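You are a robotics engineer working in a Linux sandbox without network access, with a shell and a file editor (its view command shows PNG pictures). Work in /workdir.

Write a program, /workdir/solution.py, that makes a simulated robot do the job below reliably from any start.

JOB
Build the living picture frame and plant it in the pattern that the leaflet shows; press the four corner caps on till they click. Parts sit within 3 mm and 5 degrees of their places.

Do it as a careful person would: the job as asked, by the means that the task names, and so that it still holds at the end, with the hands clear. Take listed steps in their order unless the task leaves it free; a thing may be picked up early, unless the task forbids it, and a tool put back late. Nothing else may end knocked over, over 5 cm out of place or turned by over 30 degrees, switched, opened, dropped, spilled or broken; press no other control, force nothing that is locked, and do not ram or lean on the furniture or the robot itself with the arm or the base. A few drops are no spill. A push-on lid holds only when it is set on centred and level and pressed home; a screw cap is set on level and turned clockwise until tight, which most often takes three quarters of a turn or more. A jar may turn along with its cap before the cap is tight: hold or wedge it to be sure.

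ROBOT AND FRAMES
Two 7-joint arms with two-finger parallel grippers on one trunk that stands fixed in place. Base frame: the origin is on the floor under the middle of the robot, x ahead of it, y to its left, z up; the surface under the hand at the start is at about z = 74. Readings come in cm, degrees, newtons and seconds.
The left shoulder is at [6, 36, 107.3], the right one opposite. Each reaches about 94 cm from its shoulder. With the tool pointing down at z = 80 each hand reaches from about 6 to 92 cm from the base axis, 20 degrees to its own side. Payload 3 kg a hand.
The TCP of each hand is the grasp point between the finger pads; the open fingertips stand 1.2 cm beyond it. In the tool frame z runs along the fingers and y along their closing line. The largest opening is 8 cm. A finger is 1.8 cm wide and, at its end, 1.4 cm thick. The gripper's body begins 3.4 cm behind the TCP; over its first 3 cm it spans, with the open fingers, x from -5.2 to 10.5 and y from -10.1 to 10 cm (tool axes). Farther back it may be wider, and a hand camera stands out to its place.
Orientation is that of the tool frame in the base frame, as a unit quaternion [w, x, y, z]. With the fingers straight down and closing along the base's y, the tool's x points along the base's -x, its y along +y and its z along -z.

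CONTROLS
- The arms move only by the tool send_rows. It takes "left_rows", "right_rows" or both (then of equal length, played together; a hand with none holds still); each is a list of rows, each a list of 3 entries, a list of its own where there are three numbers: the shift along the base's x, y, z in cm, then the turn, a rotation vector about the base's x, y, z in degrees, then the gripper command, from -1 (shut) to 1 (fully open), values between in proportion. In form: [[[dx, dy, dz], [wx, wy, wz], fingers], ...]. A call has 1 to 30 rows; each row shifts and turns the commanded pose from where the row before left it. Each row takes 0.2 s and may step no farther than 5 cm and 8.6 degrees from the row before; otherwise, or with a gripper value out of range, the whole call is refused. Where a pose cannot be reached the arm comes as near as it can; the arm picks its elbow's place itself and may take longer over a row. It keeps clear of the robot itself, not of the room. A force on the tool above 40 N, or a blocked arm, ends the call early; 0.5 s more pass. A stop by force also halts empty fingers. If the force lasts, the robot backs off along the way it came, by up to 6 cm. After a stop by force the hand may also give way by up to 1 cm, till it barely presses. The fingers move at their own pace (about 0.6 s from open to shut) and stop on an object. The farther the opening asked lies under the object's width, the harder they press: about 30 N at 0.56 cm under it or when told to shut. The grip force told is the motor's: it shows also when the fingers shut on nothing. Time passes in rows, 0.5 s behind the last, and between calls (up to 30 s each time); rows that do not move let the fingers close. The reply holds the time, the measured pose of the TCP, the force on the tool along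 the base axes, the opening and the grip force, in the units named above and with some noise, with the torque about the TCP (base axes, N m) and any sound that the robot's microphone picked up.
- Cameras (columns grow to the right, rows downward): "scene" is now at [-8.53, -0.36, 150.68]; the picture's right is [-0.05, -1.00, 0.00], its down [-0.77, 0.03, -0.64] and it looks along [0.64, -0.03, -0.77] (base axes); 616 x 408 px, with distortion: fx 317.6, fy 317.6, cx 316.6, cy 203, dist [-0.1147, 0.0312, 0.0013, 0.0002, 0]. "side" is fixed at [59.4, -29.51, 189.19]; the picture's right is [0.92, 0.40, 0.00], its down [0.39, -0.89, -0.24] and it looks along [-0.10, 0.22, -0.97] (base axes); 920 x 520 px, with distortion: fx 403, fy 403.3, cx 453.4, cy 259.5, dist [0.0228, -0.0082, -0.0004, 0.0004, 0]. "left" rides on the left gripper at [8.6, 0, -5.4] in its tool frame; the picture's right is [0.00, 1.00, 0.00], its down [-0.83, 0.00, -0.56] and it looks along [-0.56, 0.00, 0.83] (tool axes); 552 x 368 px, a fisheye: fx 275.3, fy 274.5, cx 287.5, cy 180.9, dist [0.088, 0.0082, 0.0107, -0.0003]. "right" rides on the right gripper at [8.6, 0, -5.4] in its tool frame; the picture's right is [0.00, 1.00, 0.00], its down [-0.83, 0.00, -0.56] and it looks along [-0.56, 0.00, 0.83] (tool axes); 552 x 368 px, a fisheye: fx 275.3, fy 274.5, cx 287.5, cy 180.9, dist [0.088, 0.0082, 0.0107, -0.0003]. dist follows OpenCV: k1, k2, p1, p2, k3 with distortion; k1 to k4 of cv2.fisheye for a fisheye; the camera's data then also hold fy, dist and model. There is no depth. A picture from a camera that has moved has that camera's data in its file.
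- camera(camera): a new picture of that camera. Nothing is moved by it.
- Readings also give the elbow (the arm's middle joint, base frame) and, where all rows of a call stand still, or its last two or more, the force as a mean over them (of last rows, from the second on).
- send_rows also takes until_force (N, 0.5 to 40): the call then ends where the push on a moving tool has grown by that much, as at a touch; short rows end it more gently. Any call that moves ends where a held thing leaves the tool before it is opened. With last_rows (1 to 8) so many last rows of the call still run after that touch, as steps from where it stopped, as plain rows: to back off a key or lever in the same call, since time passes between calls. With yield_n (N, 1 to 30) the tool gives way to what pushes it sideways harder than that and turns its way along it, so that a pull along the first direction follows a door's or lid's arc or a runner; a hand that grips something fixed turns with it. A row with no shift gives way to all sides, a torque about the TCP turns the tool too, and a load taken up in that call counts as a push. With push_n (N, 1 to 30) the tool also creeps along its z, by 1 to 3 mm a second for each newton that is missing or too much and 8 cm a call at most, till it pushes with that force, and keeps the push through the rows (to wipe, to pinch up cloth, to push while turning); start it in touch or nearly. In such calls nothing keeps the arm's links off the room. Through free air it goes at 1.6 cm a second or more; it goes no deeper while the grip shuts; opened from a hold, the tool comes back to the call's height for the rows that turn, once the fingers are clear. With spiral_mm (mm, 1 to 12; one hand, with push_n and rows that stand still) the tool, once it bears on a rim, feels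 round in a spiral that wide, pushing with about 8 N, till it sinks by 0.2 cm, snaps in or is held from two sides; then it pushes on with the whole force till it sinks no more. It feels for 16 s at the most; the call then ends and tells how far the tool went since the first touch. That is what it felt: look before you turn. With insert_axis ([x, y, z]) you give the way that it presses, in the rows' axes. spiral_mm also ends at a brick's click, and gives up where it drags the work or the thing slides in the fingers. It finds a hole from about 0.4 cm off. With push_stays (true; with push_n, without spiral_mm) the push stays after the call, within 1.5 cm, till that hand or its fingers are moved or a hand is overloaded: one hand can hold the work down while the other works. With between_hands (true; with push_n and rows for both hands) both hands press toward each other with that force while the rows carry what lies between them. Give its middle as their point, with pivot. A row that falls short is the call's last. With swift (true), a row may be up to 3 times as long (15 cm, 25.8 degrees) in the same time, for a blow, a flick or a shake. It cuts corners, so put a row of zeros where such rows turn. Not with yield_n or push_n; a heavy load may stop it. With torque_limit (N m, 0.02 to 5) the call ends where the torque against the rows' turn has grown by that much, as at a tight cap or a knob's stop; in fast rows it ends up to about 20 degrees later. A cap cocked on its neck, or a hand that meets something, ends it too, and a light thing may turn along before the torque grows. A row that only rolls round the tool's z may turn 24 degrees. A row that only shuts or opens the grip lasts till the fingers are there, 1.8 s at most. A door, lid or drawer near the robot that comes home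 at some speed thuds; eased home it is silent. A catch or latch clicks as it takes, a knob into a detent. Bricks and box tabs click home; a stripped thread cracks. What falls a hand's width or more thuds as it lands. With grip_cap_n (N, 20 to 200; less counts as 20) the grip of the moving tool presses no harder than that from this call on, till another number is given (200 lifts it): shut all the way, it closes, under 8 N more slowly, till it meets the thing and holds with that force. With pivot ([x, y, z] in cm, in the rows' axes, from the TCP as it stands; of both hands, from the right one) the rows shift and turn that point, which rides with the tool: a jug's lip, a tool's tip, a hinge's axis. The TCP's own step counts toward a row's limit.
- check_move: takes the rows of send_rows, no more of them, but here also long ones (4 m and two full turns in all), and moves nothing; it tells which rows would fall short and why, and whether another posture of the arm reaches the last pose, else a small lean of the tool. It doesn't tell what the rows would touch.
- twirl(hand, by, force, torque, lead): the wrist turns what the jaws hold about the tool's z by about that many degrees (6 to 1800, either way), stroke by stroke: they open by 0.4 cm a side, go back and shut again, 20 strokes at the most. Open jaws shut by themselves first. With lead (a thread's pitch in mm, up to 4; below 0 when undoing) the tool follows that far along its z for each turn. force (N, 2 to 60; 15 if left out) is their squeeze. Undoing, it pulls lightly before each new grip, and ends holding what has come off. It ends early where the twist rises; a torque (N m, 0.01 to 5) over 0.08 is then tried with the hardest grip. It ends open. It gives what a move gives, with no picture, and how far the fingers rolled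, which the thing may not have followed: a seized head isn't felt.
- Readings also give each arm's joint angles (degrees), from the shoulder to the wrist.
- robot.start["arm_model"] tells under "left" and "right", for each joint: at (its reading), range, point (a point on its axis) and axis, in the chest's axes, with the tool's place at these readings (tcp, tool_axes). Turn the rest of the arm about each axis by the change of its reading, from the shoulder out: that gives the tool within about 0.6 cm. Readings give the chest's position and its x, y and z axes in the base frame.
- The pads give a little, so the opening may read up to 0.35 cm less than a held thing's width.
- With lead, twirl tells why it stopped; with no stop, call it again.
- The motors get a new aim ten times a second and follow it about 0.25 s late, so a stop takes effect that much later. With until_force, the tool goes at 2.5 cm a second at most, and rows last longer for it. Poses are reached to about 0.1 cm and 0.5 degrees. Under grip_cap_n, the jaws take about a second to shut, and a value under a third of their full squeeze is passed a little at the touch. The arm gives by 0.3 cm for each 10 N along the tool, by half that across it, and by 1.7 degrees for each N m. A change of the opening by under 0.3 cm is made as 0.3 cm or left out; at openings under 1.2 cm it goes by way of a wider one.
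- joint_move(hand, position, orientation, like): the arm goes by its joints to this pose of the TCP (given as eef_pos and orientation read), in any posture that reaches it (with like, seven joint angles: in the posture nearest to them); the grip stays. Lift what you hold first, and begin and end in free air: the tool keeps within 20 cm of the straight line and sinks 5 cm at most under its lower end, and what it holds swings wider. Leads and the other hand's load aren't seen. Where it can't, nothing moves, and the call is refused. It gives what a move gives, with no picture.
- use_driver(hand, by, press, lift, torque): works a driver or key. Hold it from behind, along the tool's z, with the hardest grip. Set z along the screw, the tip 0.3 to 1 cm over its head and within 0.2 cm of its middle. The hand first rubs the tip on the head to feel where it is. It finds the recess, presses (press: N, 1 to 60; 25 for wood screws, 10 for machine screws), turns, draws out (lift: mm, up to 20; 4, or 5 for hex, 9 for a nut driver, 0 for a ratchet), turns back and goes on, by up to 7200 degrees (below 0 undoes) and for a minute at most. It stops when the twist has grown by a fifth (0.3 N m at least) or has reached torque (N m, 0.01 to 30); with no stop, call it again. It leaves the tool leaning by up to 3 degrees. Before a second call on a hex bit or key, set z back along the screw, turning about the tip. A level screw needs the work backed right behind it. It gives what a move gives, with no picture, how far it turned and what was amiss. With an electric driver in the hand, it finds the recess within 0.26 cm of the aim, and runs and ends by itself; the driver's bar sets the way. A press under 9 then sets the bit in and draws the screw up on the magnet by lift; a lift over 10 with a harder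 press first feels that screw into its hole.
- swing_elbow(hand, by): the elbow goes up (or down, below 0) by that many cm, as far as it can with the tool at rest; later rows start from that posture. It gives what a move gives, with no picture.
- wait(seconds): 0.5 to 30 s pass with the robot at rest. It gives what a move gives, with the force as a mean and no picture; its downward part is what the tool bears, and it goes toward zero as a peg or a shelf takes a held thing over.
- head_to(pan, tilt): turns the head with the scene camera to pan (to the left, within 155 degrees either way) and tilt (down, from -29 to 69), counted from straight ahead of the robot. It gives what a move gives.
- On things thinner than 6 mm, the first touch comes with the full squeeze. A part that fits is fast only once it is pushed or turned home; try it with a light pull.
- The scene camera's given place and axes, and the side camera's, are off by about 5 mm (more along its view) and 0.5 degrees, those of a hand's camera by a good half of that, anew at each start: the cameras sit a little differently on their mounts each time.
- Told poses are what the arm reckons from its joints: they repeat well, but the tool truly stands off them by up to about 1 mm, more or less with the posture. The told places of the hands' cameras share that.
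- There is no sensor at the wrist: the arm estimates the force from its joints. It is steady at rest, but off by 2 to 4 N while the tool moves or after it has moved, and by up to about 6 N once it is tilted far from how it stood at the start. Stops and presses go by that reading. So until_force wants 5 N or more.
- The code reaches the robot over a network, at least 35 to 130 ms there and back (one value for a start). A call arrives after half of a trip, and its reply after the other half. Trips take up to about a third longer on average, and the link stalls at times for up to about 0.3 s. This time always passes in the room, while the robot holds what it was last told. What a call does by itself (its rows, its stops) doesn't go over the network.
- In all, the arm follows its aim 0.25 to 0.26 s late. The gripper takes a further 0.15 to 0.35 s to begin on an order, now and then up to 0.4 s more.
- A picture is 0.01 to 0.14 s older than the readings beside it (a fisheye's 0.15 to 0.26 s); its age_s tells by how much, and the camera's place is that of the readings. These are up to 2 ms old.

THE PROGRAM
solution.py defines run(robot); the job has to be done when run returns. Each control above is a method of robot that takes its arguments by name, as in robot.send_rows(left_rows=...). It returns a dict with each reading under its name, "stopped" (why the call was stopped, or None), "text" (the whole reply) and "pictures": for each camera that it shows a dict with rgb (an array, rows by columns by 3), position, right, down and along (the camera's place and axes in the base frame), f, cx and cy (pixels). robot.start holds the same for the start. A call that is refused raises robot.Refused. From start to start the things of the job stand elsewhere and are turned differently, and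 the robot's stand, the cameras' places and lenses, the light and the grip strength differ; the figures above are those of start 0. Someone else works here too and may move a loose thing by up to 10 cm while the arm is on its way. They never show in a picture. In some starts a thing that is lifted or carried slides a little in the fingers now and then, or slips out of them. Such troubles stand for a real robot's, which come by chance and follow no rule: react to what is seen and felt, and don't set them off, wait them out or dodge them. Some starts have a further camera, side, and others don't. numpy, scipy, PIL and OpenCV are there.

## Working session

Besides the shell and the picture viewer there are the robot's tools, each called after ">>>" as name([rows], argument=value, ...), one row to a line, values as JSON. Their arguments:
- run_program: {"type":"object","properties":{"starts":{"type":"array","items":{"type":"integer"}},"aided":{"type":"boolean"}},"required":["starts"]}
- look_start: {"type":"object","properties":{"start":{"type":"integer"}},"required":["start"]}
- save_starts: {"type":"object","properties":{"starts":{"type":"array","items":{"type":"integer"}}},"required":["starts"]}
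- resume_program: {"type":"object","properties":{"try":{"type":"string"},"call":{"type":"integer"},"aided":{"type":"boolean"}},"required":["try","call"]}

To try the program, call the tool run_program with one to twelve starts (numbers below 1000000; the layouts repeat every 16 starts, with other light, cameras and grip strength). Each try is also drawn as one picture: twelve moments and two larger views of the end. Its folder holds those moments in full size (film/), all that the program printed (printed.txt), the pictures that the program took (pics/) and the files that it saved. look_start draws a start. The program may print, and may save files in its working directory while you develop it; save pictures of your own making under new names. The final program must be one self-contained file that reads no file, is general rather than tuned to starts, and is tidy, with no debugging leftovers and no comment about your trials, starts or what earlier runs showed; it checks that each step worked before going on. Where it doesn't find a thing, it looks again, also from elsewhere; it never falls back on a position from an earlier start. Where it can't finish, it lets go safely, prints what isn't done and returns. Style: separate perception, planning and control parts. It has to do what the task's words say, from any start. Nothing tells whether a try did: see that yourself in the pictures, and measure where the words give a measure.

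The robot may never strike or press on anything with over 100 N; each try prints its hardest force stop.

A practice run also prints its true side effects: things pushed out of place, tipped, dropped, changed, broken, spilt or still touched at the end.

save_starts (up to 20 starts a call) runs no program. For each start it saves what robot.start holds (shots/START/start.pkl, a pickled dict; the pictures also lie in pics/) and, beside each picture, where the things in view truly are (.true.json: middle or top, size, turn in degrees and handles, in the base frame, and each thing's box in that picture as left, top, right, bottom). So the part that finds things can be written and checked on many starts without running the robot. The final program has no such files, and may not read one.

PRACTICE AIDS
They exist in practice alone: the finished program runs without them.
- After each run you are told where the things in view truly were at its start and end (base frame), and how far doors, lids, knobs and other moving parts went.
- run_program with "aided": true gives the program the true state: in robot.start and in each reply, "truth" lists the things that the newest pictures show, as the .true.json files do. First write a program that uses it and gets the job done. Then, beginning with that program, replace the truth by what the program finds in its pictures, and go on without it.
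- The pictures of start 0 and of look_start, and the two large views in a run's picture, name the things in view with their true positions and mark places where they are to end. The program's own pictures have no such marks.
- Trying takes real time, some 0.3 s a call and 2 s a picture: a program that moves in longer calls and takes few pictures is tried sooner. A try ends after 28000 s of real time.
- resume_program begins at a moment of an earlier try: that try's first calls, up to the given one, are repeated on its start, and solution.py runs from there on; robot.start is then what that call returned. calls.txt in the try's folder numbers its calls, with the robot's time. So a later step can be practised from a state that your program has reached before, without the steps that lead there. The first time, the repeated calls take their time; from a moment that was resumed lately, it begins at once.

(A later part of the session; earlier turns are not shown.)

```bash
cd /workdir; cat src/45_find.py src/50_scene.py
```

```text
# ======================================================================
# Perception: finding the parts
# ======================================================================

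VOXEL = 0.4
FOUND = 0.55                      # the least support for a part that is taken as found
CONFIRMED = 0.7                   # and for one that needs no second search
LOOSE = (1, 1, 1, 12, 12, 12)     # spreads of a part's pose: in any attitude,
RESTING = (1, 1, 0.05, 0.3, 0.3, 8)  # and flat on the ground


@dataclass(eq=False)
class Part:
    kind: Kind
    pose: np.ndarray
    plant: str = ""

    @property
    def boxes(self):
        return self.kind.solid.moved(self.pose)

    @property
    def place(self):
        return self.pose[:3, 3]

    @property
    def tilt(self):
        return angle_between(self.pose[:3, 2], Z)


def boxes_of(parts):
    return Boxes.union(part.boxes for part in parts)


def grounded(bench, kind, poses):
    poses = poses.copy()
    poses[..., 2, 3] = bench.ground(poses[..., :3, 3]) + kind.depth(poses)
    return poses


def levelled(bench, kind, pose):
    """The pose flat on the ground that this one is close to, or None."""
    upward = max([*pose[:3, :3].T, *-pose[:3, :3].T], key=lambda axis: axis[2])
    flat = grounded(bench, kind, turned_in_place(pose, swing(upward, Z)))
    return flat if angle_between(upward, Z) < 2 + 28 / kind.half[0] and distance(flat, pose) < 0.45 else None


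class Hull:
    """A block of space, carved by several views down to where parts may be."""

    def __init__(self, bench, views, low, high):
        self.bench, self.views, self.low = bench, views, np.r_[low, bench.board[2, 3] - 2.4]
        self.shape = np.ceil(np.r_[np.subtract(high, low), 10.5] / VOXEL).astype(int)
        self.points = (np.indices(self.shape).reshape(3, -1).T * VOXEL + self.low).astype(np.float32)
        self.above = self.points[:, 2] > bench.ground(self.points) - VOXEL / 2
        blocks = np.array_split(self.points, 16)
        self.lookups = [np.concatenate([self.pixels_of(view, block) for block in blocks]) for view in views]
        self.seen = sum((lookup >= 0).astype(np.float32) for lookup in self.lookups)

    def pixels_of(self, view, points):
        """The index of the pixel that shows each point, or -1."""
        pixels = view.project(points)
        framed = view.frames(pixels)
        lookup = np.where(framed, np.round(pixels) @ (1, view.rgb.shape[1]), 0).astype(np.int32)
        clear = framed & view.unobstructed.ravel()[lookup] & ~self.bench.screen.hide(view.pose[:3, 3], points)
        return np.where(clear, lookup, -1)

    def evidence(self, kind, known):
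        """Near 1 where the views show this material unexplained, and below 0 where they see past."""
        alike = boxes_of(part for part in known if part.kind.materials == kind.materials)
        if kind.materials == BOARD.materials:
            alike += BOARD.body.moved(self.bench.board) + self.bench.stands
        total, explained = np.zeros(len(self.points), np.float32), alike.grown(0.1) + self.bench.screen
        for view, lookup in zip(self.views, self.lookups):
            vote = view.material(*kind.materials) * ~view.silhouette(explained) - 2 * view.material(*BACKGROUND)
            total += np.append(vote, 0).astype(np.float32)[lookup]
        return np.clip(total / np.maximum(self.seen, 2), -1, 1) * self.above

    def rate(self, evidence, kind, poses):
        """How well the evidence fills the part's body at each pose and ends round it."""
        points, weights = probes(kind)
        cells = np.clip(np.round((carry(poses, points) - self.low) / VOXEL).astype(int), 0, self.shape - 1)
        values = evidence.reshape(self.shape)[cells[..., 0], cells[..., 1], cells[..., 2]]
        return np.where(weights > 0, values, np.maximum(values, 0)) @ weights

    def propose(self, kind, known, random):
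        """A few distinct poses that suit the evidence."""
        evidence = self.evidence(kind, known)
        seeds = np.flatnonzero(evidence > 0.3)
        seeds = seeds[~boxes_of(known).grown(0.3).contain(self.points[seeds])]
        if not len(seeds):
            return []
        count, odds = int(1500 * kind.half[0]), evidence[seeds].astype(float) ** 3
        places = self.points[random.choice(seeds, count, p=odds / odds.sum())]
        rest = random.integers(len(kind.rests), size=count)
        poses = turned_in_place(make_pose(kind.rests[rest, :3, :3], places), turn(Z, random.uniform(0, 360, count)))
        poses[count // 5:] = grounded(self.bench, kind, poses[count // 5:])
        rating = np.concatenate([self.rate(evidence, kind, block) for block in np.array_split(poses, count // 1000)])
        proposals = []
        for _ in range(12):
            best = rating.argmax()
            proposals.append(self.improve(evidence, kind, poses[best], random))
            near = np.linalg.norm(poses[:, :3, 3] - poses[best, :3, 3], axis=1) < 1.0 + 0.15 * kind.half[0]
            rating[near & (rest == rest[best])] = -np.inf
        proposals.sort(key=lambda entry: -entry[0])
        return [pose for value, pose in proposals[:6] if value > max(0.1, proposals[0][0] - 0.3)]

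    def improve(self, evidence, kind, pose, random):
        reach = np.r_[0.3 + 0.06 * kind.half[0], 0.35, 0.35, 4, 20 / (2 + kind.half[0]), 40 / (2 + kind.half[0])]
        for scale in np.geomspace(1.3, 0.3, 8):
            steps = random.normal(size=(80, 6)) * reach * scale * (random.random((80, 6)) < 0.6)
            steps[0] = 0
            trials = pose @ small_motion(steps)
            rating = self.rate(evidence, kind, trials)
            pose = trials[rating.argmax()]
        return rating.max(), pose


@cache
def probes(kind):
    """Points in and just round a part's body, weighted for and against."""
    points = np.random.default_rng(0).uniform(-1, 1, (4000, 3)) * (kind.half + 1.0)
    count = int(30 + 5 * kind.half[0])
    inside = points[kind.body.grown(-0.15).contain(points)][:count]
    around = points[kind.body.grown(1.0).contain(points) & ~kind.solid.grown(0.35).contain(points)][:count]
    return np.r_[inside, around], np.r_[np.full(len(inside), 1 / len(inside)), np.full(len(around), -0.7 / len(around))]


def best_views(kind, pose, views, blockers):
    """The views that show most of a part, and largest."""
    points = carry(pose, kind.edges[::5, 0])
    merit = np.array([view.shows(points, blockers).mean() / distance(view.pose, pose) for view in views])
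    return [views[index] for index in np.argsort(-merit)[:5] if merit[index] > 0.25 * merit.max()]


def refine(bench, kind, guess, views, blockers):
    """The support and the pose of a part near the guess; flat on the ground where the pictures allow that."""
    pose = fit_pose(kind, guess, views, LOOSE, (8, 5, 4), (3, 2), blockers)
    score, flat = support(kind, pose, views, blockers), levelled(bench, kind, pose)
    if flat is not None:
        flat = fit_pose(kind, flat, views, RESTING, (), (3, 2, 1.5), blockers)
        flat_score = support(kind, flat, views, blockers) + 0.04
        if flat_score > score:
            return flat_score, flat
    return score, pose


def look_alikes(bench, kind, pose):
    """Other poses at about the same place, which a fit cannot reach by small steps."""
    if kind.is_slat:
        lift = shift(0, 0, (pose - grounded(bench, kind, pose))[2, 3])
        rolled = [lift @ grounded(bench, kind, pose @ turn(X, angle)) for angle in (90, 180, 270)]
        return rolled + [pose @ shift(along, 0, 0) for along in (-0.8, 0.8)]
    upright = make_pose(place=pose[:3, 3])
    turned = [upright @ turn(Z, yaw) for yaw in range(0, 360 // kind.symmetry, 30)] + [pose @ turn(X, 180)]
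    return [grounded(bench, kind, pose) for pose in turned]


def find_part(hull, kind, known, random):
    """One more part of this kind, beyond the known ones, or None."""
    bench, others, fits = hull.bench, boxes_of(known), []
    for guess in hull.propose(kind, known, random):
        blockers = (others + bench.screen).near(guess[:3, 3], 25)
        if views := best_views(kind, guess, hull.views, blockers):
            score, pose = refine(bench, kind, guess, views, blockers)
            if kind.body.clearance(others, pose[None])[0] > -0.4:
                fits.append((score, pose, views, blockers))
    if not fits:
        return None
    score, pose, views, blockers = max(fits, key=lambda fit: fit[0])
    rivals = [refine(bench, kind, guess, views, blockers) for guess in look_alikes(bench, kind, pose)]
    score, pose = max([(score, pose), *rivals], key=lambda fit: fit[0])
    return Part(kind, pose) if score > FOUND else None


def leaf_colour(plug, views, blockers):
    points = carry(plug.pose, np.concatenate([circle(0.8, 0, 0, z, 8) for z in (3.0, 3.6)]))
    colours = [sample(view.colours(), view.project(points[view.shows(points, blockers)]))
               for view in best_views(PLUG, plug.pose, views, blockers)]
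    return np.median(np.concatenate([[(*GREY, 0)], *colours]), axis=0)
# ======================================================================
# Perception: keeping track of the parts
# ======================================================================

PLACE_LIMITS = (0.3, 5.0)   # how far from its slot a part may sit, in cm and degrees
PLAY = 0.06   # the sides are set this far outwards on their pins, which leaves room for what goes between them


@dataclass(eq=False)
class Slot:
    """A place in the finished picture, in the board's frame, and the part that has been seen to sit there."""
    kind: Kind
    pose: np.ndarray
    plant: str = ""
    part: Part = None

    def takes(self, part):
        return part.kind is self.kind and part.plant == self.plant

    @property
    def catches(self):
        """The heights over the seat at which the part might have stuck."""
        return (1.2, 2.2) if self.kind is PLUG else (0.0, 0.4, 0.9)

    def misfit(self, board, pose):
        """How far a pose lies from this place, and by what angle it is turned."""
        offset = inverse(board @ self.pose) @ pose
        angles = np.linalg.norm(rotation_vector(offset @ self.kind.twins), axis=1)
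        return np.linalg.norm(offset[:3, 3]), angle_between(offset[:3, 2], Z) if self.kind is CAP else angles.min()

    def __str__(self):
        return f"{self.plant} {self.kind.name} at x {self.pose[0, 3]:.1f}, y {self.pose[1, 3]:.1f} of the board".strip()


def leaflet_steps(pattern):
    """The slots, step by step in the leaflet's order."""
    across = turn(Z, 90)
    return [
        [Slot(LONG_SIDE, shift(side * (PIN_X + PLAY), 0, LONG_SIDE.half[2]) @ across) for side in (1, -1)],
        [Slot(SHORT_SIDE, shift(0, side * (PIN_Y + PLAY), SHORT_SIDE.half[2])) for side in (1, -1)],
        [Slot(CAP, shift(x, y, FRAME_HEIGHT + CAP.half[2])) for x, y in PINS],
        [Slot(LONG_DIVIDER, shift(0, 0, LONG_DIVIDER.half[2] - GROOVE_DEPTH) @ across)],
        [Slot(SHORT_DIVIDER, shift(0, y, SHORT_DIVIDER.half[2])) for y in (0, CELL_PITCH, -CELL_PITCH)],
        [Slot(PLUG, shift(x, y, PLUG.half[2]), plant) for (x, y), plant in zip(CELLS, pattern)],
    ]


class Scene:
    """The bench, the parts that have been found on it and the slots that they have been put into."""

    def __init__(self, bench):
        self.bench = bench
        self.parts, self.pattern, self.steps, self.slots = [], [], [], []

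    def adopt(self, pattern):
        self.pattern, self.steps = pattern, leaflet_steps(pattern)
        self.slots = [slot for step in self.steps for slot in step]

    @property
    def loose(self):
        return [part for part in self.parts if all(slot.part is not part for slot in self.slots)]

    def missing(self, kind):
        return kind.count - sum(part.kind is kind for part in self.parts)

    def forget(self, part):
        self.parts = [other for other in self.parts if other is not part]
        for slot in self.slots:
            if slot.part is part:
                slot.part = None

    def blockers(self, without=None):
        """What may hide a part from a camera."""
        pins = BOARD.crown.moved(self.bench.board)
        return boxes_of(part for part in self.parts if part is not without) + self.bench.screen + pins

    def obstacles(self, without=None):
        """What the hand must keep clear of; the tips of leaves may be brushed."""
        return self.bench.solids + Boxes.union((part.kind.body + part.kind.crown.grown(-0.35)).moved(part.pose)
                                               for part in self.parts if part is not without)

    def search(self, views, low, high):
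        """Drops loose parts that these views do not bear out, and looks between two corners for missing ones."""
        for part in self.loose:
            blockers = self.blockers(part)
            near = [view for view in best_views(part.kind, part.pose, views, blockers)
                    if distance(view.pose, part.pose) < 45]
            if len(near) > 1 and sum(Trace(part.kind, part.pose, view, blockers).outline.sum() for view in near) > 30:
                score, pose = refine(self.bench, part.kind, part.pose, near, blockers)
                if score < CONFIRMED:
                    self.forget(part)
                elif small_size(inverse(part.pose) @ pose) > 0.3:
                    part.pose = pose
        hull, random = Hull(self.bench, views, low, high), np.random.default_rng(len(views))
        for kind in (LONG_SIDE, SHORT_SIDE, LONG_DIVIDER, SHORT_DIVIDER, PLUG, CAP):
            while self.missing(kind) and (part := find_part(hull, kind, self.parts, random)):
                self.parts.append(part)
        self.name_plugs(views)

    def name_plugs(self, views):
        plugs = [part for part in self.parts if part.kind is PLUG]
        left = Counter(self.pattern) - Counter(plug.plant for plug in plugs)
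        if new := [plug for plug in plugs if not plug.plant]:
            colours = [leaf_colour(plug, views, self.blockers(plug)) for plug in new]
            for plug, plant in zip(new, name_plants(colours, list(left.elements()))):
                plug.plant = plant
                if not plant:
                    self.forget(plug)

    def track(self, part, view, cover=Boxes()):
        """Corrects a part's pose from a close picture; tells whether the part is still there."""
        kind, blockers = part.kind, (self.blockers(part) + cover).near(part.place, 20)
        flat = levelled(self.bench, kind, part.pose)
        resting = flat is not None and np.allclose(flat[2], part.pose[2], atol=0.06)
        spread = RESTING if resting else (0.6, 0.6, 0.15, *np.full(2, 14 / kind.half[0]), 6)
        fits = [fit_pose(kind, part.pose @ shift(along, 0, 0), [view], spread, (14, 8, 5), (4, 3, 2), blockers)
                for along in ((0, -0.6, 0.6) if kind.is_slat else (0,))]
        scores = [support(kind, pose, [view], blockers, expected=True) - 0.03 * distance(pose, part.pose) for pose in fits]
        if max(scores) < FOUND:
            return False
        part.pose = fits[np.argmax(scores)]
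        return True

    def stranger_near(self, point, view):
        """Whether the picture shows something within a hand's reach of this point that no known part accounts for."""
        grid = plane_grid(shift(*point[:2], self.bench.ground(point)), 7.5, 7.5, 0.25)
        pixels = view.project(grid)
        fixed = BOARD.solid.moved(self.bench.board) + self.bench.stands
        known = view.silhouette((self.blockers() + fixed).grown(0.7).near(point, 25))
        strange = view.material("red", "pale", "soil", "brass") * (view.unobstructed & ~known)
        patch = np.uint8(view.frames(pixels) & (sample(strange, pixels) > 0.6))
        return bool(cv2.erode(patch, np.ones((5, 5))).any())

    @property
    def assembly(self):
        """The board with the slats that sit on it, as one model."""
        built = [(BOARD, np.eye(4))] + [(slot.kind, slot.pose) for slot in self.slots if slot.part and slot.kind.is_slat]
        edges = np.concatenate([kind.edges @ pose[:3, :3].T + np.outer((1, 0, 0, 0), pose[:3, 3]) for kind, pose in built])
        body = Boxes.union(kind.body.moved(pose) for kind, pose in built)
        return Kind("frame", ("pale", "red") if len(built) > 1 else ("pale",), 1, edges, body, (), 0.0, crown=BOARD.crown)

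    def board_in(self, view, board, held):
        """The board's pose as one picture has it; None where the board is not about there."""
        model = self.assembly
        others = [part for part in self.parts if part in self.loose or not part.kind.is_slat]
        blockers = boxes_of(others).grown(0.25) + held.boxes.grown(0.6)
        fits = [fit_pose(model, board, [view], (0.06, 0.06, 0.01, 0.02, 0.02, 0.12), (), (4, 3, 2), blockers),
                fit_pose(model, board, [view], (0.4, 0.4, 0.01, 0.02, 0.02, 1.5), (), (9, 6, 4, 3, 2), blockers)]
        scores = np.array([support(model, pose, [view], blockers, expected=True) for pose in fits]) + (0.08, 0)
        return fits[scores.argmax()] if scores.max() > 0.4 else None

    def track_held(self, part, view):
        """Corrects the pose of a held part where the picture shows that it has slid between the pads."""
        kind, in_tool = part.kind, inverse(view.tool) @ part.pose
        square = max(0.4, 1 / kind.half[0])
        firm = (0.03, 0.02, 0.015, square, square, square) if kind is CAP else (0.1, 0.03, 0.05, square, 1, square)
        pose = fit_pose(kind, part.pose, [view], firm, (), (4, 3, 2), pivot=view.tool)
        fits = [(support(kind, pose, [view], expected=True) + 0.08, pose)]
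        for slide, sink, pitch in itertools.product((0, -0.7, 0.7), (0, 0.6), (0, -10, 10)):
            guess = view.tool @ shift(slide, 0, sink) @ turn(Y, pitch) @ in_tool
            pose = fit_pose(kind, guess, [view], (0.4, 0.03, 0.3, square, 5, square), (16, 7), (6, 3, 2), pivot=view.tool)
            slid = small_size(inverse(part.pose) @ pose)
            fits.append((support(kind, pose, [view], expected=True) - 0.02 * slid, pose))
        score, pose = max(fits, key=lambda fit: fit[0])
        if score > 0.35:
            part.pose = pose

    def examine(self, slot, part, views, board):
        """Whether the pictures show the part sitting in the slot; its pose is set to their best fit."""
        kind, blockers = slot.kind, self.blockers(part).grown(-0.05) + BOARD.body.grown(-0.05).moved(board)
        seat = board @ slot.pose
        spread = (0.3, 0.3, 0.3, *np.full(3, max(1.5, 8 / kind.half[0])))
        guesses = [(0.0, (0.12, 0.12, 0.03, 0.5, 0.5, 2), 0.12)] + [(rise, spread, 0.0) for rise in slot.catches]
        fits = [fit_pose(kind, shift(0, 0, rise) @ seat, views, spread, (), (5, 3, 2), blockers)
                for rise, spread, _ in guesses]
        scores = [support(kind, pose, views, blockers, expected=True) + guess[2] for pose, guess in zip(fits, guesses)]
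        part.pose = fits[np.argmax(scores)]
        if kind is PLUG:
            leaves = leaf_colour(Part(PLUG, seat), views, Boxes())
            return name_plants([leaves], PLANTS) == [slot.plant] and slot.misfit(board, part.pose)[0] < 0.9
        return max(scores) > 0.5 and bool(np.less(slot.misfit(board, part.pose), PLACE_LIMITS).all())
```

```bash
cd /workdir; cat src/60_plan.py
```

```text
# ======================================================================
# Planning
# ======================================================================

HOVER = 6.5             # how far the open hand stays back from a part for the last look
CARRY_LEVEL = 6.8       # of a carried part's lowest point, over the board
PLUG_DROPS = (2.3, 2.8)  # the fingers do not fit into a cell, so a plug is let go this far over its seat
LEAST_GAP = 0.1
HANDS_APART = 1.0


def tool_attitude(yaw, pitch=0.0):
    return turn(Z, yaw) @ turn(Y, pitch) @ POINTING_DOWN


def raised(poses, height):
    return shift(0, 0, height) @ poses


def drawn_back(poses, length=HOVER):
    return poses @ shift(0, 0, -length)


class Reach:
    """What one arm can do, by a simple model: a sphere for the wrist and a range for the tool's roll."""

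    def __init__(self, shoulder):
        self.shoulder, self.side = np.asarray(shoulder, float), np.sign(shoulder[1])

    def yaw_and_roll(self, poses):
        """The tool's yaw, counted so that the arm can follow it, and the roll that it asks of the wrist."""
        out = drawn_back(poses, 20.7)[..., :3, 3] - self.shoulder
        bearing = np.degrees(np.arctan2(out[..., 1], out[..., 0]))
        axes = poses @ POINTING_DOWN.T
        yaw = np.degrees(np.arctan2(axes[..., 1, 0] - axes[..., 0, 1], axes[..., 0, 0] + axes[..., 1, 1]))
        roll = (yaw - bearing + 45 * self.side + 180) % 360 - 180 - 45 * self.side
        return bearing + roll, roll

    def strain(self, poses):
        """A cost for each tool pose, endless where the arm cannot take it."""
        out = drawn_back(poses, 20.7)[..., :3, 3] - self.shoulder
        axial = (out * poses[..., :3, 2]).sum(-1)
        stretch = np.hypot(axial, np.sqrt((out * out).sum(-1) - axial ** 2) - 8.8)
        roll, tilt = self.yaw_and_roll(poses)[1], angle_between(poses[..., :3, 2], -Z)
        cost = (np.maximum(stretch - 65, 0) / 3.5) ** 2 + (roll / 140) ** 2 + (tilt / 25) ** 2
        return np.where((stretch < 70.8) & (np.abs(roll + 45 * self.side) < 152) & (tilt < 56), cost, np.inf)

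    def sweep(self, waypoints):
        """Closely spaced poses along straight lines through the waypoints."""
        yaws = self.yaw_and_roll(np.array(waypoints))[0]
        states = np.array([np.r_[pose[:3, 3], rotation_vector(pose @ inverse(tool_attitude(yaw))), yaw]
                           for pose, yaw in zip(waypoints, yaws)])
        dense = [states[:1]]
        for start, end in zip(states, states[1:]):
            count = int(max(np.linalg.norm((end - start)[:3]), np.linalg.norm((end - start)[3:]) / 3)) + 1
            dense.append(np.linspace(start, end, count + 1)[1:])
        dense = np.concatenate(dense)
        return small_motion(dense[:, :6]) @ tool_attitude(dense[:, 6])


def find_route(reach, start, goal, body, obstacles, inner_x):
    """A free path for the hand and its load: straight, over the top, or round by the robot's side."""
    top = max(start[2, 3], goal[2, 3])
    for rise, inward in [(None, False), *itertools.product((0, 3, 7), (False, True)), (14, True), (22, False)]:
        via = [] if rise is None else [raised(pose, top + rise - pose[2, 3]) for pose in (start, goal)]
        if inward:
            via[1:1] = [shift(min(inner_x - pose[0, 3], 0), 0, 0) @ pose for pose in via]
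        path = reach.sweep([start, *via, goal])
        gaps = body.clearance(obstacles, path, 2.5)
        wanted = np.min([gaps[end] - 0.15 + 0.25 * np.linalg.norm(path[:, :3, 3] - path[end, :3, 3], axis=1)
                         for end in (0, -1)], axis=0)
        strain = reach.strain(path)
        if (gaps >= np.minimum(wanted, 1.0)).all() and (np.isfinite(strain).all() or not np.isfinite(strain[0])):
            return path
    return None


def vantage(reach, target, span, yaw, pitch, obstacles):
    """A tool pose whose camera looks at the target from about this direction and distance, or None."""
    for extra, turned, lowered in sorted(itertools.product((0, 4, 9), (1, 0.6, 0.2), (0, 10, 20, 30, 40)),
                                         key=lambda change: 2 * change[0] + 50 * (1 - change[1]) + change[2]):
        camera = make_pose((tool_attitude(yaw * turned, pitch - lowered) @ CAMERA_MOUNT)[:3, :3], target)
        pose = drawn_back(camera, span + extra) @ inverse(CAMERA_MOUNT)
        if reach.strain(pose) < 7 and hand_boxes(8.0).clearance(obstacles, pose[None])[0] > 1.5:
            return pose
    return None


@dataclass(eq=False)
class Grips:
    """The ways to hold a part across one of its widths: tool poses in its frame, and what speaks against each."""
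    width: float
    tools: np.ndarray
    costs: np.ndarray


@cache
def grips_of(kind):
    closings = [[Y]] if kind is PLUG else [[Y], [Z, -Z]]
    return [grips_across(kind, axes) for axes in closings]


def grips_across(kind, closings):
    width = 2 * kind.half @ np.abs(closings[0])
    count = int((kind.half[0] - 0.9) / 0.7)
    offsets = 0.7 * np.arange(-count, count + 1) if kind.is_slat else np.array([0, -0.35, 0.35]) * kind.half[0]
    tools, costs = [], []
    for closing, lean, (rank, bite) in itertools.product(closings, range(0, 360, 10), enumerate(kind.bites)):
        approach = carry(turn(closing, lean), X)
        if abs(approach[0]) > (0.7 if kind.is_slat else 0.0 if closing[2] else 1.0) + 1e-6:
            continue
        surface = np.min(kind.half / np.maximum(np.abs(approach), 1e-6))
        axes = np.array([np.cross(closing, approach), closing, approach]).T
        sideways, reluctance = (X, 0.2) if kind.is_slat else (axes[:, 0], 4.0)
        for offset in offsets:
            tools.append(make_pose(axes, offset * sideways + approach * (bite - FINGERTIP - surface)))
            costs.append(0.5 * rank + reluctance * offset ** 2 / kind.half[0])
    tools, costs = np.array(tools), np.array(costs)
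    pads = [plane_grid(shift(0, side * (width / 2 - 0.3), 0.3) @ turn(X, 90), 0.8, 0.8, 0.2).reshape(-1, 3)
            for side in (-1, 1)]
    contact = np.min([kind.body.contain(carry(tools, pad).reshape(-1, 3)).reshape(len(tools), -1).mean(1)
                      for pad in pads], axis=0)
    end_unseen = carry(inverse(tools), kind.body.corners().reshape(-1, 3))[..., 0].max(1) > 8.35
    costs += 1.0 - contact / contact.max() + 4.0 * end_unseen
    keep = (contact > 0.3 * contact.max()) & ((PALM + CAMERA_BODY).clearance(kind.solid, tools) > 0.15)
    return Grips(width, tools[keep], costs[keep])


@dataclass(eq=False)
class Leg:
    """One hand's share in moving a part: how it holds the part, and where it takes it."""
    arm: "Arm"
    grasp: np.ndarray
    width: float
    opening: float
    goal: np.ndarray
    cost: float
    skew: float = 0.0

    def tool_at(self, part):
        return part.pose @ turn(X, self.skew) @ self.grasp


def release_opening(kind, width):
    return width + (0.45 if kind is PLUG else 0.9)


def rate_grips(reach, grips, poses, opening, obstacles):
    """For each pose of a part and each grip, what it costs to have the hand there and to come and go."""
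    tools = poses[:, None] @ grips.tools
    stages = (tools, drawn_back(tools), raised(tools, HOVER))
    costs, downward = np.full(tools.shape[:2], np.inf), tools[..., 2, 2] < -0.5
    costs[downward] = np.max([reach.strain(stage[downward]) for stage in stages], axis=0)
    near, hand = obstacles.near(poses[:, :3, 3].mean(0), 45), hand_boxes(opening)
    for stage in stages:
        fit = np.isfinite(costs)
        gaps = hand.clearance(near, stage[fit], 1.0)
        costs[fit] += np.where(gaps > LEAST_GAP, 0.25 / (np.abs(gaps) + 0.15) - 0.25 / 1.15, np.inf)
    return costs


def pick_options(arm, part, grips, obstacles):
    """For each grip: the cost of taking the part so, the twin of its pose that is meant, and the opening.

    A slat at the end of the arm's reach is taken askew; the closing fingers then tip it a little.
    """
    kind = part.kind
    ways = [(0, 2.2, 0.0), (0, 1.3, 0.4), (0, 0.7, 1.2)]
    if kind.is_slat and np.linalg.norm((part.place - arm.reach.shoulder)[:2]) > 76:
        ways += [(skew, 3.0, abs(skew) / 6) for skew in (-20, -14, -8, 8, 14, 20)]
    skews, margins, _ = np.array(ways).T
    costs = np.concatenate([rate_grips(arm.reach, grips, part.pose @ turn(X, skew) @ kind.twins,
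                                       grips.width + margin, obstacles) + extra for skew, margin, extra in ways])
    way, twin = np.divmod(costs.argmin(0), kind.symmetry)
    return costs.min(0) + grips.costs, kind.twins[twin], grips.width + margins[way], skews[way]


def place_options(arm, kind, grips, goals, obstacles):
    """For each grip: the cost of setting the part down so, and the goal that suits it."""
    poses, extras = map(np.array, zip(*goals))
    costs = rate_grips(arm.reach, grips, poses, release_opening(kind, grips.width), obstacles) + extras[:, None]
    return costs.min(0), poses[costs.argmin(0)]


def plan_direct(arms, part, goals, obstacles):
    """The best single leg that takes a part to one of the goals, each a pose with a cost; or None."""
    legs = []
    for arm, grips in itertools.product(arms, grips_of(part.kind)):
        taking, twins, openings, skews = pick_options(arm, part, grips, obstacles)
        if np.isfinite(taking).any():
            placing, poses = place_options(arm, part.kind, grips, goals, obstacles)
            best = (taking + placing).argmin()
            crossing = np.maximum(-arm.reach.side * part.place[1], 0) / 6
            legs.append(Leg(arm, twins[best] @ grips.tools[best], grips.width, openings[best],
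                            poses[best] @ inverse(twins[best]), (taking + placing)[best] + crossing, skews[best]))
    return min((leg for leg in legs if np.isfinite(leg.cost)), key=lambda leg: leg.cost, default=None)


def plan_handover(arms, part, goals, obstacles, meeting):
    """Two legs that roll a slat over by passing it from hand to hand at the meeting point; or None."""
    kind, plans = part.kind, []
    for (giver, taker), (given, taken) in itertools.product((arms, arms[::-1]), itertools.permutations(grips_of(kind))):
        taking, twins, openings, skews = pick_options(giver, part, given, obstacles)
        placing, poses = place_options(taker, kind, taken, goals, obstacles)
        if not (np.isfinite(taking).any() and np.isfinite(placing).any()):
            continue
        opening = taken.width + 2.2
        for yaw, roll in itertools.product((0, 180), (45, 135, 225, 315)):
            middle = shift(meeting) @ turn(Z, yaw) @ turn(X, roll)
            costs = []
            for arm, grips, cost in ((giver, given, taking), (taker, taken, placing + taken.costs)):
                tools = middle @ grips.tools
                costs.append(cost + np.where(tools[:, 1, 2] * arm.reach.side < 0, arm.reach.strain(tools), np.inf))
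            seconds = np.flatnonzero(np.isfinite(costs[1]))
            for first in np.argsort(costs[0])[:min(40, np.isfinite(costs[0]).sum()) * bool(len(seconds))]:
                other = hand_boxes(given.width + 2.2).moved(given.tools[first])
                gaps = hand_boxes(opening).clearance(other, taken.tools[seconds], 3.0)
                totals = costs[0][first] + costs[1][seconds] + np.where(gaps > HANDS_APART, 3.0 - gaps, np.inf)
                second, twin = seconds[totals.argmin()], twins[first]
                plans.append([Leg(giver, twin @ given.tools[first], given.width, openings[first],
                                  middle @ inverse(twin), totals.min(), skews[first]),
                              Leg(taker, twin @ taken.tools[second], taken.width, opening,
                                  poses[second] @ inverse(twin), 0.0)])
    return min((legs for legs in plans if np.isfinite(legs[0].cost)), key=lambda legs: legs[0].cost, default=None)


def slot_goals(slot, board):
    drops = PLUG_DROPS if slot.kind is PLUG else (0.0,)
    return [(raised(board @ slot.pose @ twin, drop), 2.0 * rank)
            for rank, drop in enumerate(drops) for twin in slot.kind.twins]


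def free_spots(scene, part):
    """Poses of the part upright on free places of the mat, those near the board and the robot first."""
    bench, kind, obstacles = scene.bench, part.kind, scene.obstacles(part)
    x0, x1, y0, y1 = np.add(bench.mat, (5, -5, 6, -6))
    spots = np.array([bench.board @ shift(x, y, kind.half[2] - BOARD_THICKNESS) @ turn(Z, yaw)
                      for x in np.arange(x0, x1, 2.0) for y in np.arange(y0, y1, 2.0)
                      for yaw in ((0, 90) if kind.is_slat else (0,))])
    room = Boxes([shift(0, 0, 2.5)], [(kind.half[0] + 1.5, 4.2, 2.2 + kind.half[2])]) if kind.is_slat \
        else Boxes([shift(0, 0, 2.5)], [(kind.half[0] + 2.5, kind.half[0] + 2.5, 2.2 + kind.half[2])])
    spots = spots[room.clearance(obstacles, spots, 0.5) > 0]
    local = carry(inverse(bench.board), spots[:, :3, 3])
    ends = carry(inverse(bench.board) @ spots, np.array([X, -X]) * kind.half[0])[..., 0]
    order = np.argsort(np.hypot(local[:, 0] + 8, 0.5 * local[:, 1]) + 0.2 * np.abs(spots[:, 1, 3] - part.place[1]))
    chosen = []
    for spot in spots[order][ends[order].min(1) > bench.mat[0] + 1]:
        if len(chosen) < 8 and all(distance(spot, other) > 6 for other in chosen):
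            chosen.append(spot)
    return chosen


def resting_goals(bench, part, spot):
    """Ways to leave a part on a spot so that it ends upright, or at least nearer to that."""
    kind = part.kind
    if kind.is_slat:
        rolls = (90, -90) if part.tilt > 135 else (0,)
        attitudes = [(twin @ turn(X, roll), 0.0) for twin in kind.twins for roll in rolls]
    else:
        tilts = (90, 100, 110, 120) if part.tilt > 135 else (0, 10, 20, 30) if part.tilt > 30 else (0,)
        attitudes = [(turn(Z, yaw) @ turn(Y, side * tilt), 0.8 * rank)
                     for yaw in range(0, 360, 45) for rank, tilt in enumerate(tilts) for side in (-1, 1)]
    return [(grounded(bench, kind, spot @ attitude), cost) for attitude, cost in attitudes]


@dataclass(eq=False)
class Plan:
    """How a part is to be moved: into a slot, or without one to a better place or attitude."""
    part: Part
    legs: list
    slot: Slot = None


def shifting_goals(bench, part, spot):
    """Ways to leave a part on a spot lying as it does now."""
    flat = levelled(bench, part.kind, grounded(bench, part.kind, part.pose))
    attitude = make_pose((part.pose if flat is None else flat)[:3, :3], spot[:3, 3])
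    poses = grounded(bench, part.kind, turned_in_place(attitude, turn(Z, np.arange(0, 360, 30))))
    return [(pose, 0.0) for pose in poses if abs(pose[:3, 0] @ spot[:3, 0]) > 0.95 or not part.kind.is_slat]


def plan_next(scene, arms, slots):
    """The next move towards filling one of these slots, or None."""
    bench = scene.bench
    pairs = [(slot, part) for slot in slots for part in scene.loose if slot.takes(part)]
    for slot in slots:
        plans = [Plan(part, [leg], slot) for own, part in pairs if own is slot and part.tilt < 45
                 and (leg := plan_direct(arms, part, slot_goals(slot, bench.board), scene.obstacles(part)))]
        if plans:
            return min(plans, key=lambda plan: plan.legs[0].cost)
    meeting = (np.clip(bench.board[0, 3] - 12, 46, 54), 0.0, bench.board[2, 3] + 15)
    for slot, part in pairs:
        goals, obstacles = slot_goals(slot, bench.board), scene.obstacles(part)
        rolled = part.kind.is_slat and part.tilt > 45
        if rolled and (legs := plan_handover(arms, part, goals, obstacles, meeting)):
            return Plan(part, legs, slot)
        spots = free_spots(scene, part)
        for spot in (spot for spot in spots if plan_direct(arms, Part(part.kind, spot), goals, obstacles)):
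            resting = resting_goals(bench, part, spot)
            if rolled and (legs := plan_handover(arms, part, resting, obstacles, meeting)):
                return Plan(part, legs)
            if not rolled and (leg := plan_direct(arms, part, resting, obstacles)):
                return Plan(part, [leg])
        for spot in spots:
            if distance(spot, part.pose) > 3 and (
                    leg := plan_direct(arms, part, shifting_goals(bench, part, spot), obstacles)):
                return Plan(part, [leg])
    return None


def plan_press(arms, point, obstacles):
    """An arm and a tool pose that set the shut fingertips on this point, or None."""
    poses = np.array([drawn_back(shift(point) @ tool_attitude(yaw, pitch), FINGERTIP + 0.016 * abs(pitch))
                      for yaw in range(-90, 91, 30) for pitch in (0, -10, -20, -30)])
    gaps = hand_boxes(0.0).clearance(obstacles, raised(poses, 0.6), 1.0)
    costs = np.array([arm.reach.strain(poses) + np.where(gaps > 0.3, 1.0 - gaps, np.inf) for arm in arms])
    arm, pose = np.unravel_index(costs.argmin(), costs.shape)
    return (arms[arm], poses[pose]) if np.isfinite(costs.min()) else None


def plan_lay_down(scene, arm):
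    """Where the hand can leave the part that it holds: on a free spot, or else right under it."""
    part, hand = arm.load, hand_boxes(arm.width + 0.9)
    goals = np.array([pose for spot in free_spots(scene, part) for pose, _ in shifting_goals(scene.bench, part, spot)]
                     + [grounded(scene.bench, part.kind, part.pose)])
    gaps = hand.clearance(scene.obstacles(part), goals @ arm.grasp, 0.5)
    return goals[np.argmin(arm.reach.strain(goals @ arm.grasp) - 10 * gaps + np.linspace(0, 1, len(goals)) ** 50 * 20)]
```

```bash
cd /workdir; cat src/70_control.py src/75_skills.py
```

```text
# ======================================================================
# Control: one arm
# ======================================================================

STRIDE, SWIVEL = 3.2, 7.5   # the longest shift and turn of a row in free air
TOUCH = 8.0                 # newtons
GENTLE_GRIP, FULL_GRIP = 20, 200


class Mishap(Exception):
    """A step did not go as planned. It names the place that is worth a new look, and a part that got lost."""

    def __init__(self, message, place=None, lost=None):
        super().__init__(message)
        self.place, self.lost = place, lost


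def steps_between(poses):
    return np.c_[np.diff(poses[:, :3, 3], axis=0), rotation_vector(poses[1:] @ inverse(poses[:-1]))]


def pace_out(path, stride):
    """The shifts and turns of rows that follow the path, with a soft start and a soft end."""
    steps = steps_between(path)
    effort = np.maximum(np.linalg.norm(steps[:, :3], axis=1) / stride, np.linalg.norm(steps[:, 3:], axis=1) / SWIVEL)
    spent = np.r_[0, np.cumsum(effort + 1e-9)]
    for count in itertools.count(1):
        speeds = np.minimum(0.4 * np.minimum(np.arange(count) + 1, np.arange(count, 0, -1)), 1)
        if speeds.sum() >= spent[-1]:
            break
    marks = np.interp(np.r_[0, np.cumsum(speeds)] * spent[-1] / speeds.sum(), spent, np.arange(len(path)))
    index = np.minimum(marks.astype(int), len(steps) - 1)
    rest = small_motion(steps[index] * (marks - index)[:, None])
    return steps_between(make_pose(rest[:, :3, :3] @ path[index, :3, :3], path[index, :3, 3] + rest[:, :3, 3]))


def between_pads(kind, pose):
    """Where closing fingers leave a part that had this pose in the tool's frame: centred and square to them."""
    poses = pose @ kind.twins
    axes = np.concatenate([poses[:, :3, :3], -poses[:, :3, :3]]).transpose(0, 2, 1).reshape(-1, 3)
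    pose = turned_in_place(pose, swing(axes[axes[:, 1].argmax()], Y))
    return shift(0, -pose[1, 3], 0) @ pose


class Arm:
    """An arm with its gripper and its camera, and the part that it holds."""

    def __init__(self, robot, name):
        self.robot, self.name = robot, name
        self.reach = Reach(np.add(robot.start["arm_model"][name]["point"][1], robot.start["chest position"]))
        self.eye = Eye()
        self.board = None                # the board's pose by this arm's reckoning
        self.load, self.grasp, self.held_width = None, np.eye(4), 0.0
        self.heard = ""
        self.read(robot.start)
        self.opening = self.width

    @property
    def body(self):
        """The hand and its load, in the tool's frame."""
        load = self.load.kind.solid.moved(inverse(self.grasp)) if self.load else Boxes()
        return hand_boxes(max(self.width, self.opening)) + load

    def read(self, reply):
        attitude = Rotation.from_quat(np.roll(reply[f"{self.name}_orientation"], -1)).as_matrix()
        self.pose = make_pose(attitude, reply[f"{self.name}_eef_pos"])
        self.width, self.force = reply[f"{self.name}_grip_width"], np.array(reply[f"{self.name}_ft_force"])
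        self.stopped = reply.get("stopped") or ""
        self.heard += " ".join(line for line in reply.get("text", "").splitlines() if "heard" in line)
        if part := self.load:
            part.pose = self.pose @ inverse(self.grasp)
            if self.width < self.held_width - 0.5 or "left the tool" in self.stopped:
                self.load = None
                raise Mishap(f"the {part.kind.name} slipped out of the fingers", part.place, part)

    def send(self, steps, **options):
        grip = float(np.clip(self.opening / 4 - 1, -1, 1))
        rows = [[step[:3], step[3:], grip] for step in np.asarray(steps, float).tolist()]
        for first in range(0, len(rows), 30):
            self.read(self.robot.send_rows(**{f"{self.name}_rows": rows[first:first + 30]}, **options))
            if self.stopped:
                break

    def follow(self, path, stride=STRIDE):
        self.send(pace_out(path, stride))
        if not self.stopped and distance(self.pose, path[-1]) > 0.4:
            self.send(pace_out(np.array([self.pose, path[-1]]), stride))
        if self.stopped or distance(self.pose, path[-1]) > 1.0:
            raise Mishap(f"the {self.name} arm did not get through: {self.stopped or 'it fell short'}")

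    def go(self, goal, stride=STRIDE):
        self.follow(np.array([self.pose, goal]), stride)

    def feel(self, goal, force=TOUCH, stride=0.3):
        """Moves towards the goal until something pushes back this hard; tells whether something did."""
        self.send(pace_out(np.array([self.pose, goal]), stride), until_force=force)
        return bool(self.stopped)

    def feel_for_way(self, radius_mm):
        """Bears down lightly and feels round in a small spiral until what the hand holds sinks in."""
        self.send(np.zeros((4, 6)), push_n=10, spiral_mm=radius_mm, insert_axis=[0, 0, -1])

    def settle(self):
        for _ in range(4):
            before = self.pose
            self.read(self.robot.wait(seconds=0.6))
            if distance(before, self.pose) < 0.05:
                break

    def look(self):
        self.settle()
        picture = self.robot.camera(camera=self.name)["pictures"][self.name]
        return View(picture, self.eye, self.pose[:3, 3], self.width)

    def set_opening(self, opening, **options):
        self.opening = opening
        self.send(np.zeros((1, 6)), **options)

    def take_hold(self, part, width):
        """Shuts the fingers on a part and checks its width."""
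        self.set_opening(0.0, grip_cap_n=GENTLE_GRIP if part.kind is PLUG else FULL_GRIP)
        self.settle()
        if not -0.4 < self.width - width < 0.3:
            raise Mishap(f"the fingers did not close on the {part.kind.name}", part.place, part)
        self.load, self.held_width = part, self.width
        self.grasp = inverse(between_pads(part.kind, inverse(self.pose) @ part.pose))

    def let_go(self, opening):
        self.load = None
        self.set_opening(opening)
# ======================================================================
# Control: what the two hands can do
# ======================================================================

NUDGES = [(0, 0), (0, 0), (0.08, 0), (-0.08, 0), (0, 0.08), (0, -0.08)]   # the aims that are tried for a tight fit


class Hands:
    """Moves both arms about the scene: to look, to pick parts up and to put them in."""

    def __init__(self, arms, scene):
        self.arms, self.scene, self.bench = arms, scene, scene.bench

    def other(self, arm):
        return self.arms[arm is self.arms[0]]

    def nearest(self, point):
        return min(self.arms, key=lambda arm: np.linalg.norm(arm.reach.shoulder - point))

    def surroundings(self, arm):
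        other = self.other(arm)
        return self.scene.obstacles(arm.load) + self.bench.clutter + other.body.moved(other.pose)

    def travel(self, arm, goal, opening=None):
        if opening is not None:
            arm.opening = opening
        inner_x = self.bench.board[0, 3] - 10
        path = find_route(arm.reach, arm.pose, goal, arm.body, self.surroundings(arm), inner_x)
        if path is None:
            raise Mishap(f"there is no free way for the {arm.name} hand")
        arm.follow(path)

    def park(self, arm):
        home = shift(34, 36 * arm.reach.side, self.bench.board[2, 3] + 26) @ POINTING_DOWN
        if distance(arm.pose, home) > 2:
            self.travel(arm, home)

    def look_at(self, arm, target, span, yaw, pitch):
        """A picture of the target from about this distance and direction, as a list that is empty without one."""
        self.park(self.other(arm))
        pose = vantage(arm.reach, target, span, yaw, pitch, self.surroundings(arm))
        if pose is None:
            return []
        self.travel(arm, pose, 8.0)
        return [arm.look()]

    def look_around(self, arm, target, span, start=0):
        """Pictures of the target from four sides."""
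        side = arm.reach.side
        directions = ((0, 25), (side * 75, 5), (0, -15), (side * -70, 5))
        return [view for yaw, pitch in directions for view in self.look_at(arm, target, span, yaw + start, pitch)]

    def touch_board(self, arm, board):
        """The height of the board's top, felt with the shut fingers."""
        contact = raised(board @ shift(-3.5, 0, 0) @ POINTING_DOWN, FINGERTIP)
        self.travel(arm, raised(contact, 8), 0.0)
        arm.go(raised(contact, 1.5))
        touched = arm.feel(raised(contact, -1.2), stride=0.2)
        level = arm.pose[2, 3] - FINGERTIP
        arm.go(raised(contact, 8))
        return level if touched and abs(level - board[2, 3]) < 1.0 else None

    def back_off(self, arm, height=HOVER):
        """Draws the open hand back from what it has let go."""
        tilted = angle_between(arm.pose[:3, 2], -Z) > 35
        arm.go(drawn_back(arm.pose, height) if tilted else raised(arm.pose, height), 1.6)

    # ---------------------------------------------------------------- taking a part

    def pick(self, leg, part, wary=True):
        arm, scene = leg.arm, self.scene
        self.park(self.other(arm))
        self.travel(arm, drawn_back(leg.tool_at(part)), leg.opening)
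        view, expected = arm.look(), part.pose
        if not scene.track(part, view):
            raise Mishap(f"the {part.kind.name} is no longer where it was", part.place, part)
        if wary and scene.stranger_near(part.place, view):
            raise Mishap(f"something new lies by the {part.kind.name}", part.place)
        tool = leg.tool_at(part)
        free = hand_boxes(leg.opening).clearance(scene.obstacles(part), tool[None])[0] > 0
        if not free or distance(expected, part.pose) > 0.5:
            raise Mishap(f"the {part.kind.name} lies otherwise than planned for")
        self.grasp(leg, part)
        arm.go(raised(arm.pose, 2.0), 0.8)
        arm.go(raised(arm.pose, max(self.bench.board[2, 3] + CARRY_LEVEL - part.boxes.corners()[..., 2].min(), 1)), 2.0)

    def grasp(self, leg, part):
        arm, tool = leg.arm, leg.tool_at(part)
        arm.go(drawn_back(tool, HOVER - 0.8))
        if arm.feel(drawn_back(tool, 0.6), stride=0.5) or arm.feel(tool) and distance(arm.pose, tool) > 0.25:
            raise Mishap(f"the fingers met something on their way to the {part.kind.name}", part.place)
        arm.take_hold(part, leg.width)

    def check_load(self, arm):
        """Takes a picture and reads from it how the part sits in the fingers."""
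        view = arm.look()
        self.scene.track_held(arm.load, view)
        arm.grasp = inverse(arm.load.pose) @ view.tool
        return view

    def hand_over(self, first, second, part):
        giver, taker = first.arm, second.arm
        self.travel(giver, first.goal @ giver.grasp)
        self.check_load(giver)
        self.travel(taker, drawn_back(second.tool_at(part)), second.opening)
        if not self.scene.track(part, taker.look(), hand_boxes(giver.width).moved(giver.pose)):
            raise Mishap(f"the {taker.name} hand cannot see the {part.kind.name} that it is to take")
        self.grasp(second, part)
        giver.let_go(first.opening)
        giver.go(drawn_back(giver.pose), 1.6)
        self.park(giver)

    # ---------------------------------------------------------------- putting a part down

    def hover_over(self, arm, goal):
        lowest = arm.load.kind.solid.moved(goal).corners()[..., 2].min()
        self.travel(arm, raised(goal @ arm.grasp, self.bench.board[2, 3] + CARRY_LEVEL - lowest))

    def set_down(self, arm, goal):
        part = arm.load
        self.hover_over(arm, goal)
        arm.go(raised(goal @ arm.grasp, 2.5), 2.0)
        if arm.feel(raised(goal @ arm.grasp, -0.4)):
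            arm.go(raised(arm.pose, 0.3))
        arm.let_go(release_opening(part.kind, arm.width))
        self.back_off(arm)

    def line_up(self, arm, slot, goal, nudge):
        """Brings the held part just over its way into the slot; gives its goal as the picture has it."""
        self.hover_over(arm, arm.board @ goal)
        view = self.check_load(arm)
        board = self.scene.board_in(view, arm.board, arm.load)
        if board is None:
            raise Mishap("the board is not where it was")
        goal = board @ shift(*nudge, 0) @ goal
        entry = slot.kind.entry + (board @ slot.pose - goal)[2, 3]
        for height in (1.3, 0.8, 0.35):
            if arm.feel(raised(goal @ arm.grasp, entry + height), stride=0.5):
                raise Mishap(f"something is in the way of the {slot}", goal[:3, 3])
        return goal

    def put_in(self, leg, slot):
        arm, part = leg.arm, leg.arm.load
        seat_it = {CAP: self.seat_cap, PLUG: self.lower_plug}.get(slot.kind, self.seat_slat)
        for nudge in NUDGES:
            goal = self.line_up(arm, slot, inverse(self.bench.board) @ leg.goal, nudge)
            clear = arm.pose
            if seat_it(arm, goal):
                break
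            arm.go(raised(arm.pose, clear[2, 3] - arm.pose[2, 3] + 1.0), 0.6)
        else:
            raise Mishap(f"the {slot} does not go in")
        arm.let_go(release_opening(slot.kind, leg.width))
        arm.settle()
        self.back_off(arm)
        if not self.sits_in(arm, slot, part):
            raise Mishap(f"the {slot} does not sit in its place", part.place, part)
        slot.part = part

    def lower_into(self, arm, goal):
        """Lowers the held part until it bears on something; gives how far it then stands over its goal."""
        arm.feel(raised(arm.pose, (goal - arm.load.pose)[2, 3] - 0.5))
        if (arm.load.pose - goal)[2, 3] > 0.3:
            arm.feel_for_way(2.5)
        return (arm.load.pose - goal)[2, 3]

    def seat_slat(self, arm, goal):
        if self.lower_into(arm, goal) > 0.2:
            return False
        arm.go(raised(arm.pose, 0.25))
        self.check_load(arm)
        ends = np.array([X, -X]) * arm.load.kind.half[0]
        return (carry(arm.load.pose, ends) - carry(goal, ends))[:, 2].max() < 0.8

    def seat_cap(self, arm, goal):
        arm.heard = ""
        if self.lower_into(arm, goal) > 0.45:
            return False
        pushed = 0.0
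        while "snap" not in arm.heard and pushed < 1.0 and arm.force[2] < 30:
            arm.go(raised(arm.pose, -0.15))
            pushed += 0.15
        arm.go(raised(arm.pose, pushed + 0.2))
        return "snap" in arm.heard

    def lower_plug(self, arm, goal):
        if arm.feel(goal @ arm.grasp):
            arm.go(raised(arm.pose, 0.3))
        return (arm.load.pose - goal)[2, 3] < 0.7

    def sits_in(self, arm, slot, part):
        """Looks whether a part sits in its slot, from a second side too if one picture leaves doubt."""
        views, seat = [arm.look()], arm.board @ slot.pose
        for turned in (60, -60, None):
            if self.scene.examine(slot, part, views, arm.board):
                part.pose = self.bench.board @ slot.pose
                return True
            if turned is not None:
                views += self.look_at(arm, seat[:3, 3] + (0, 0, 2), 19, turned, 15)
        return False
```

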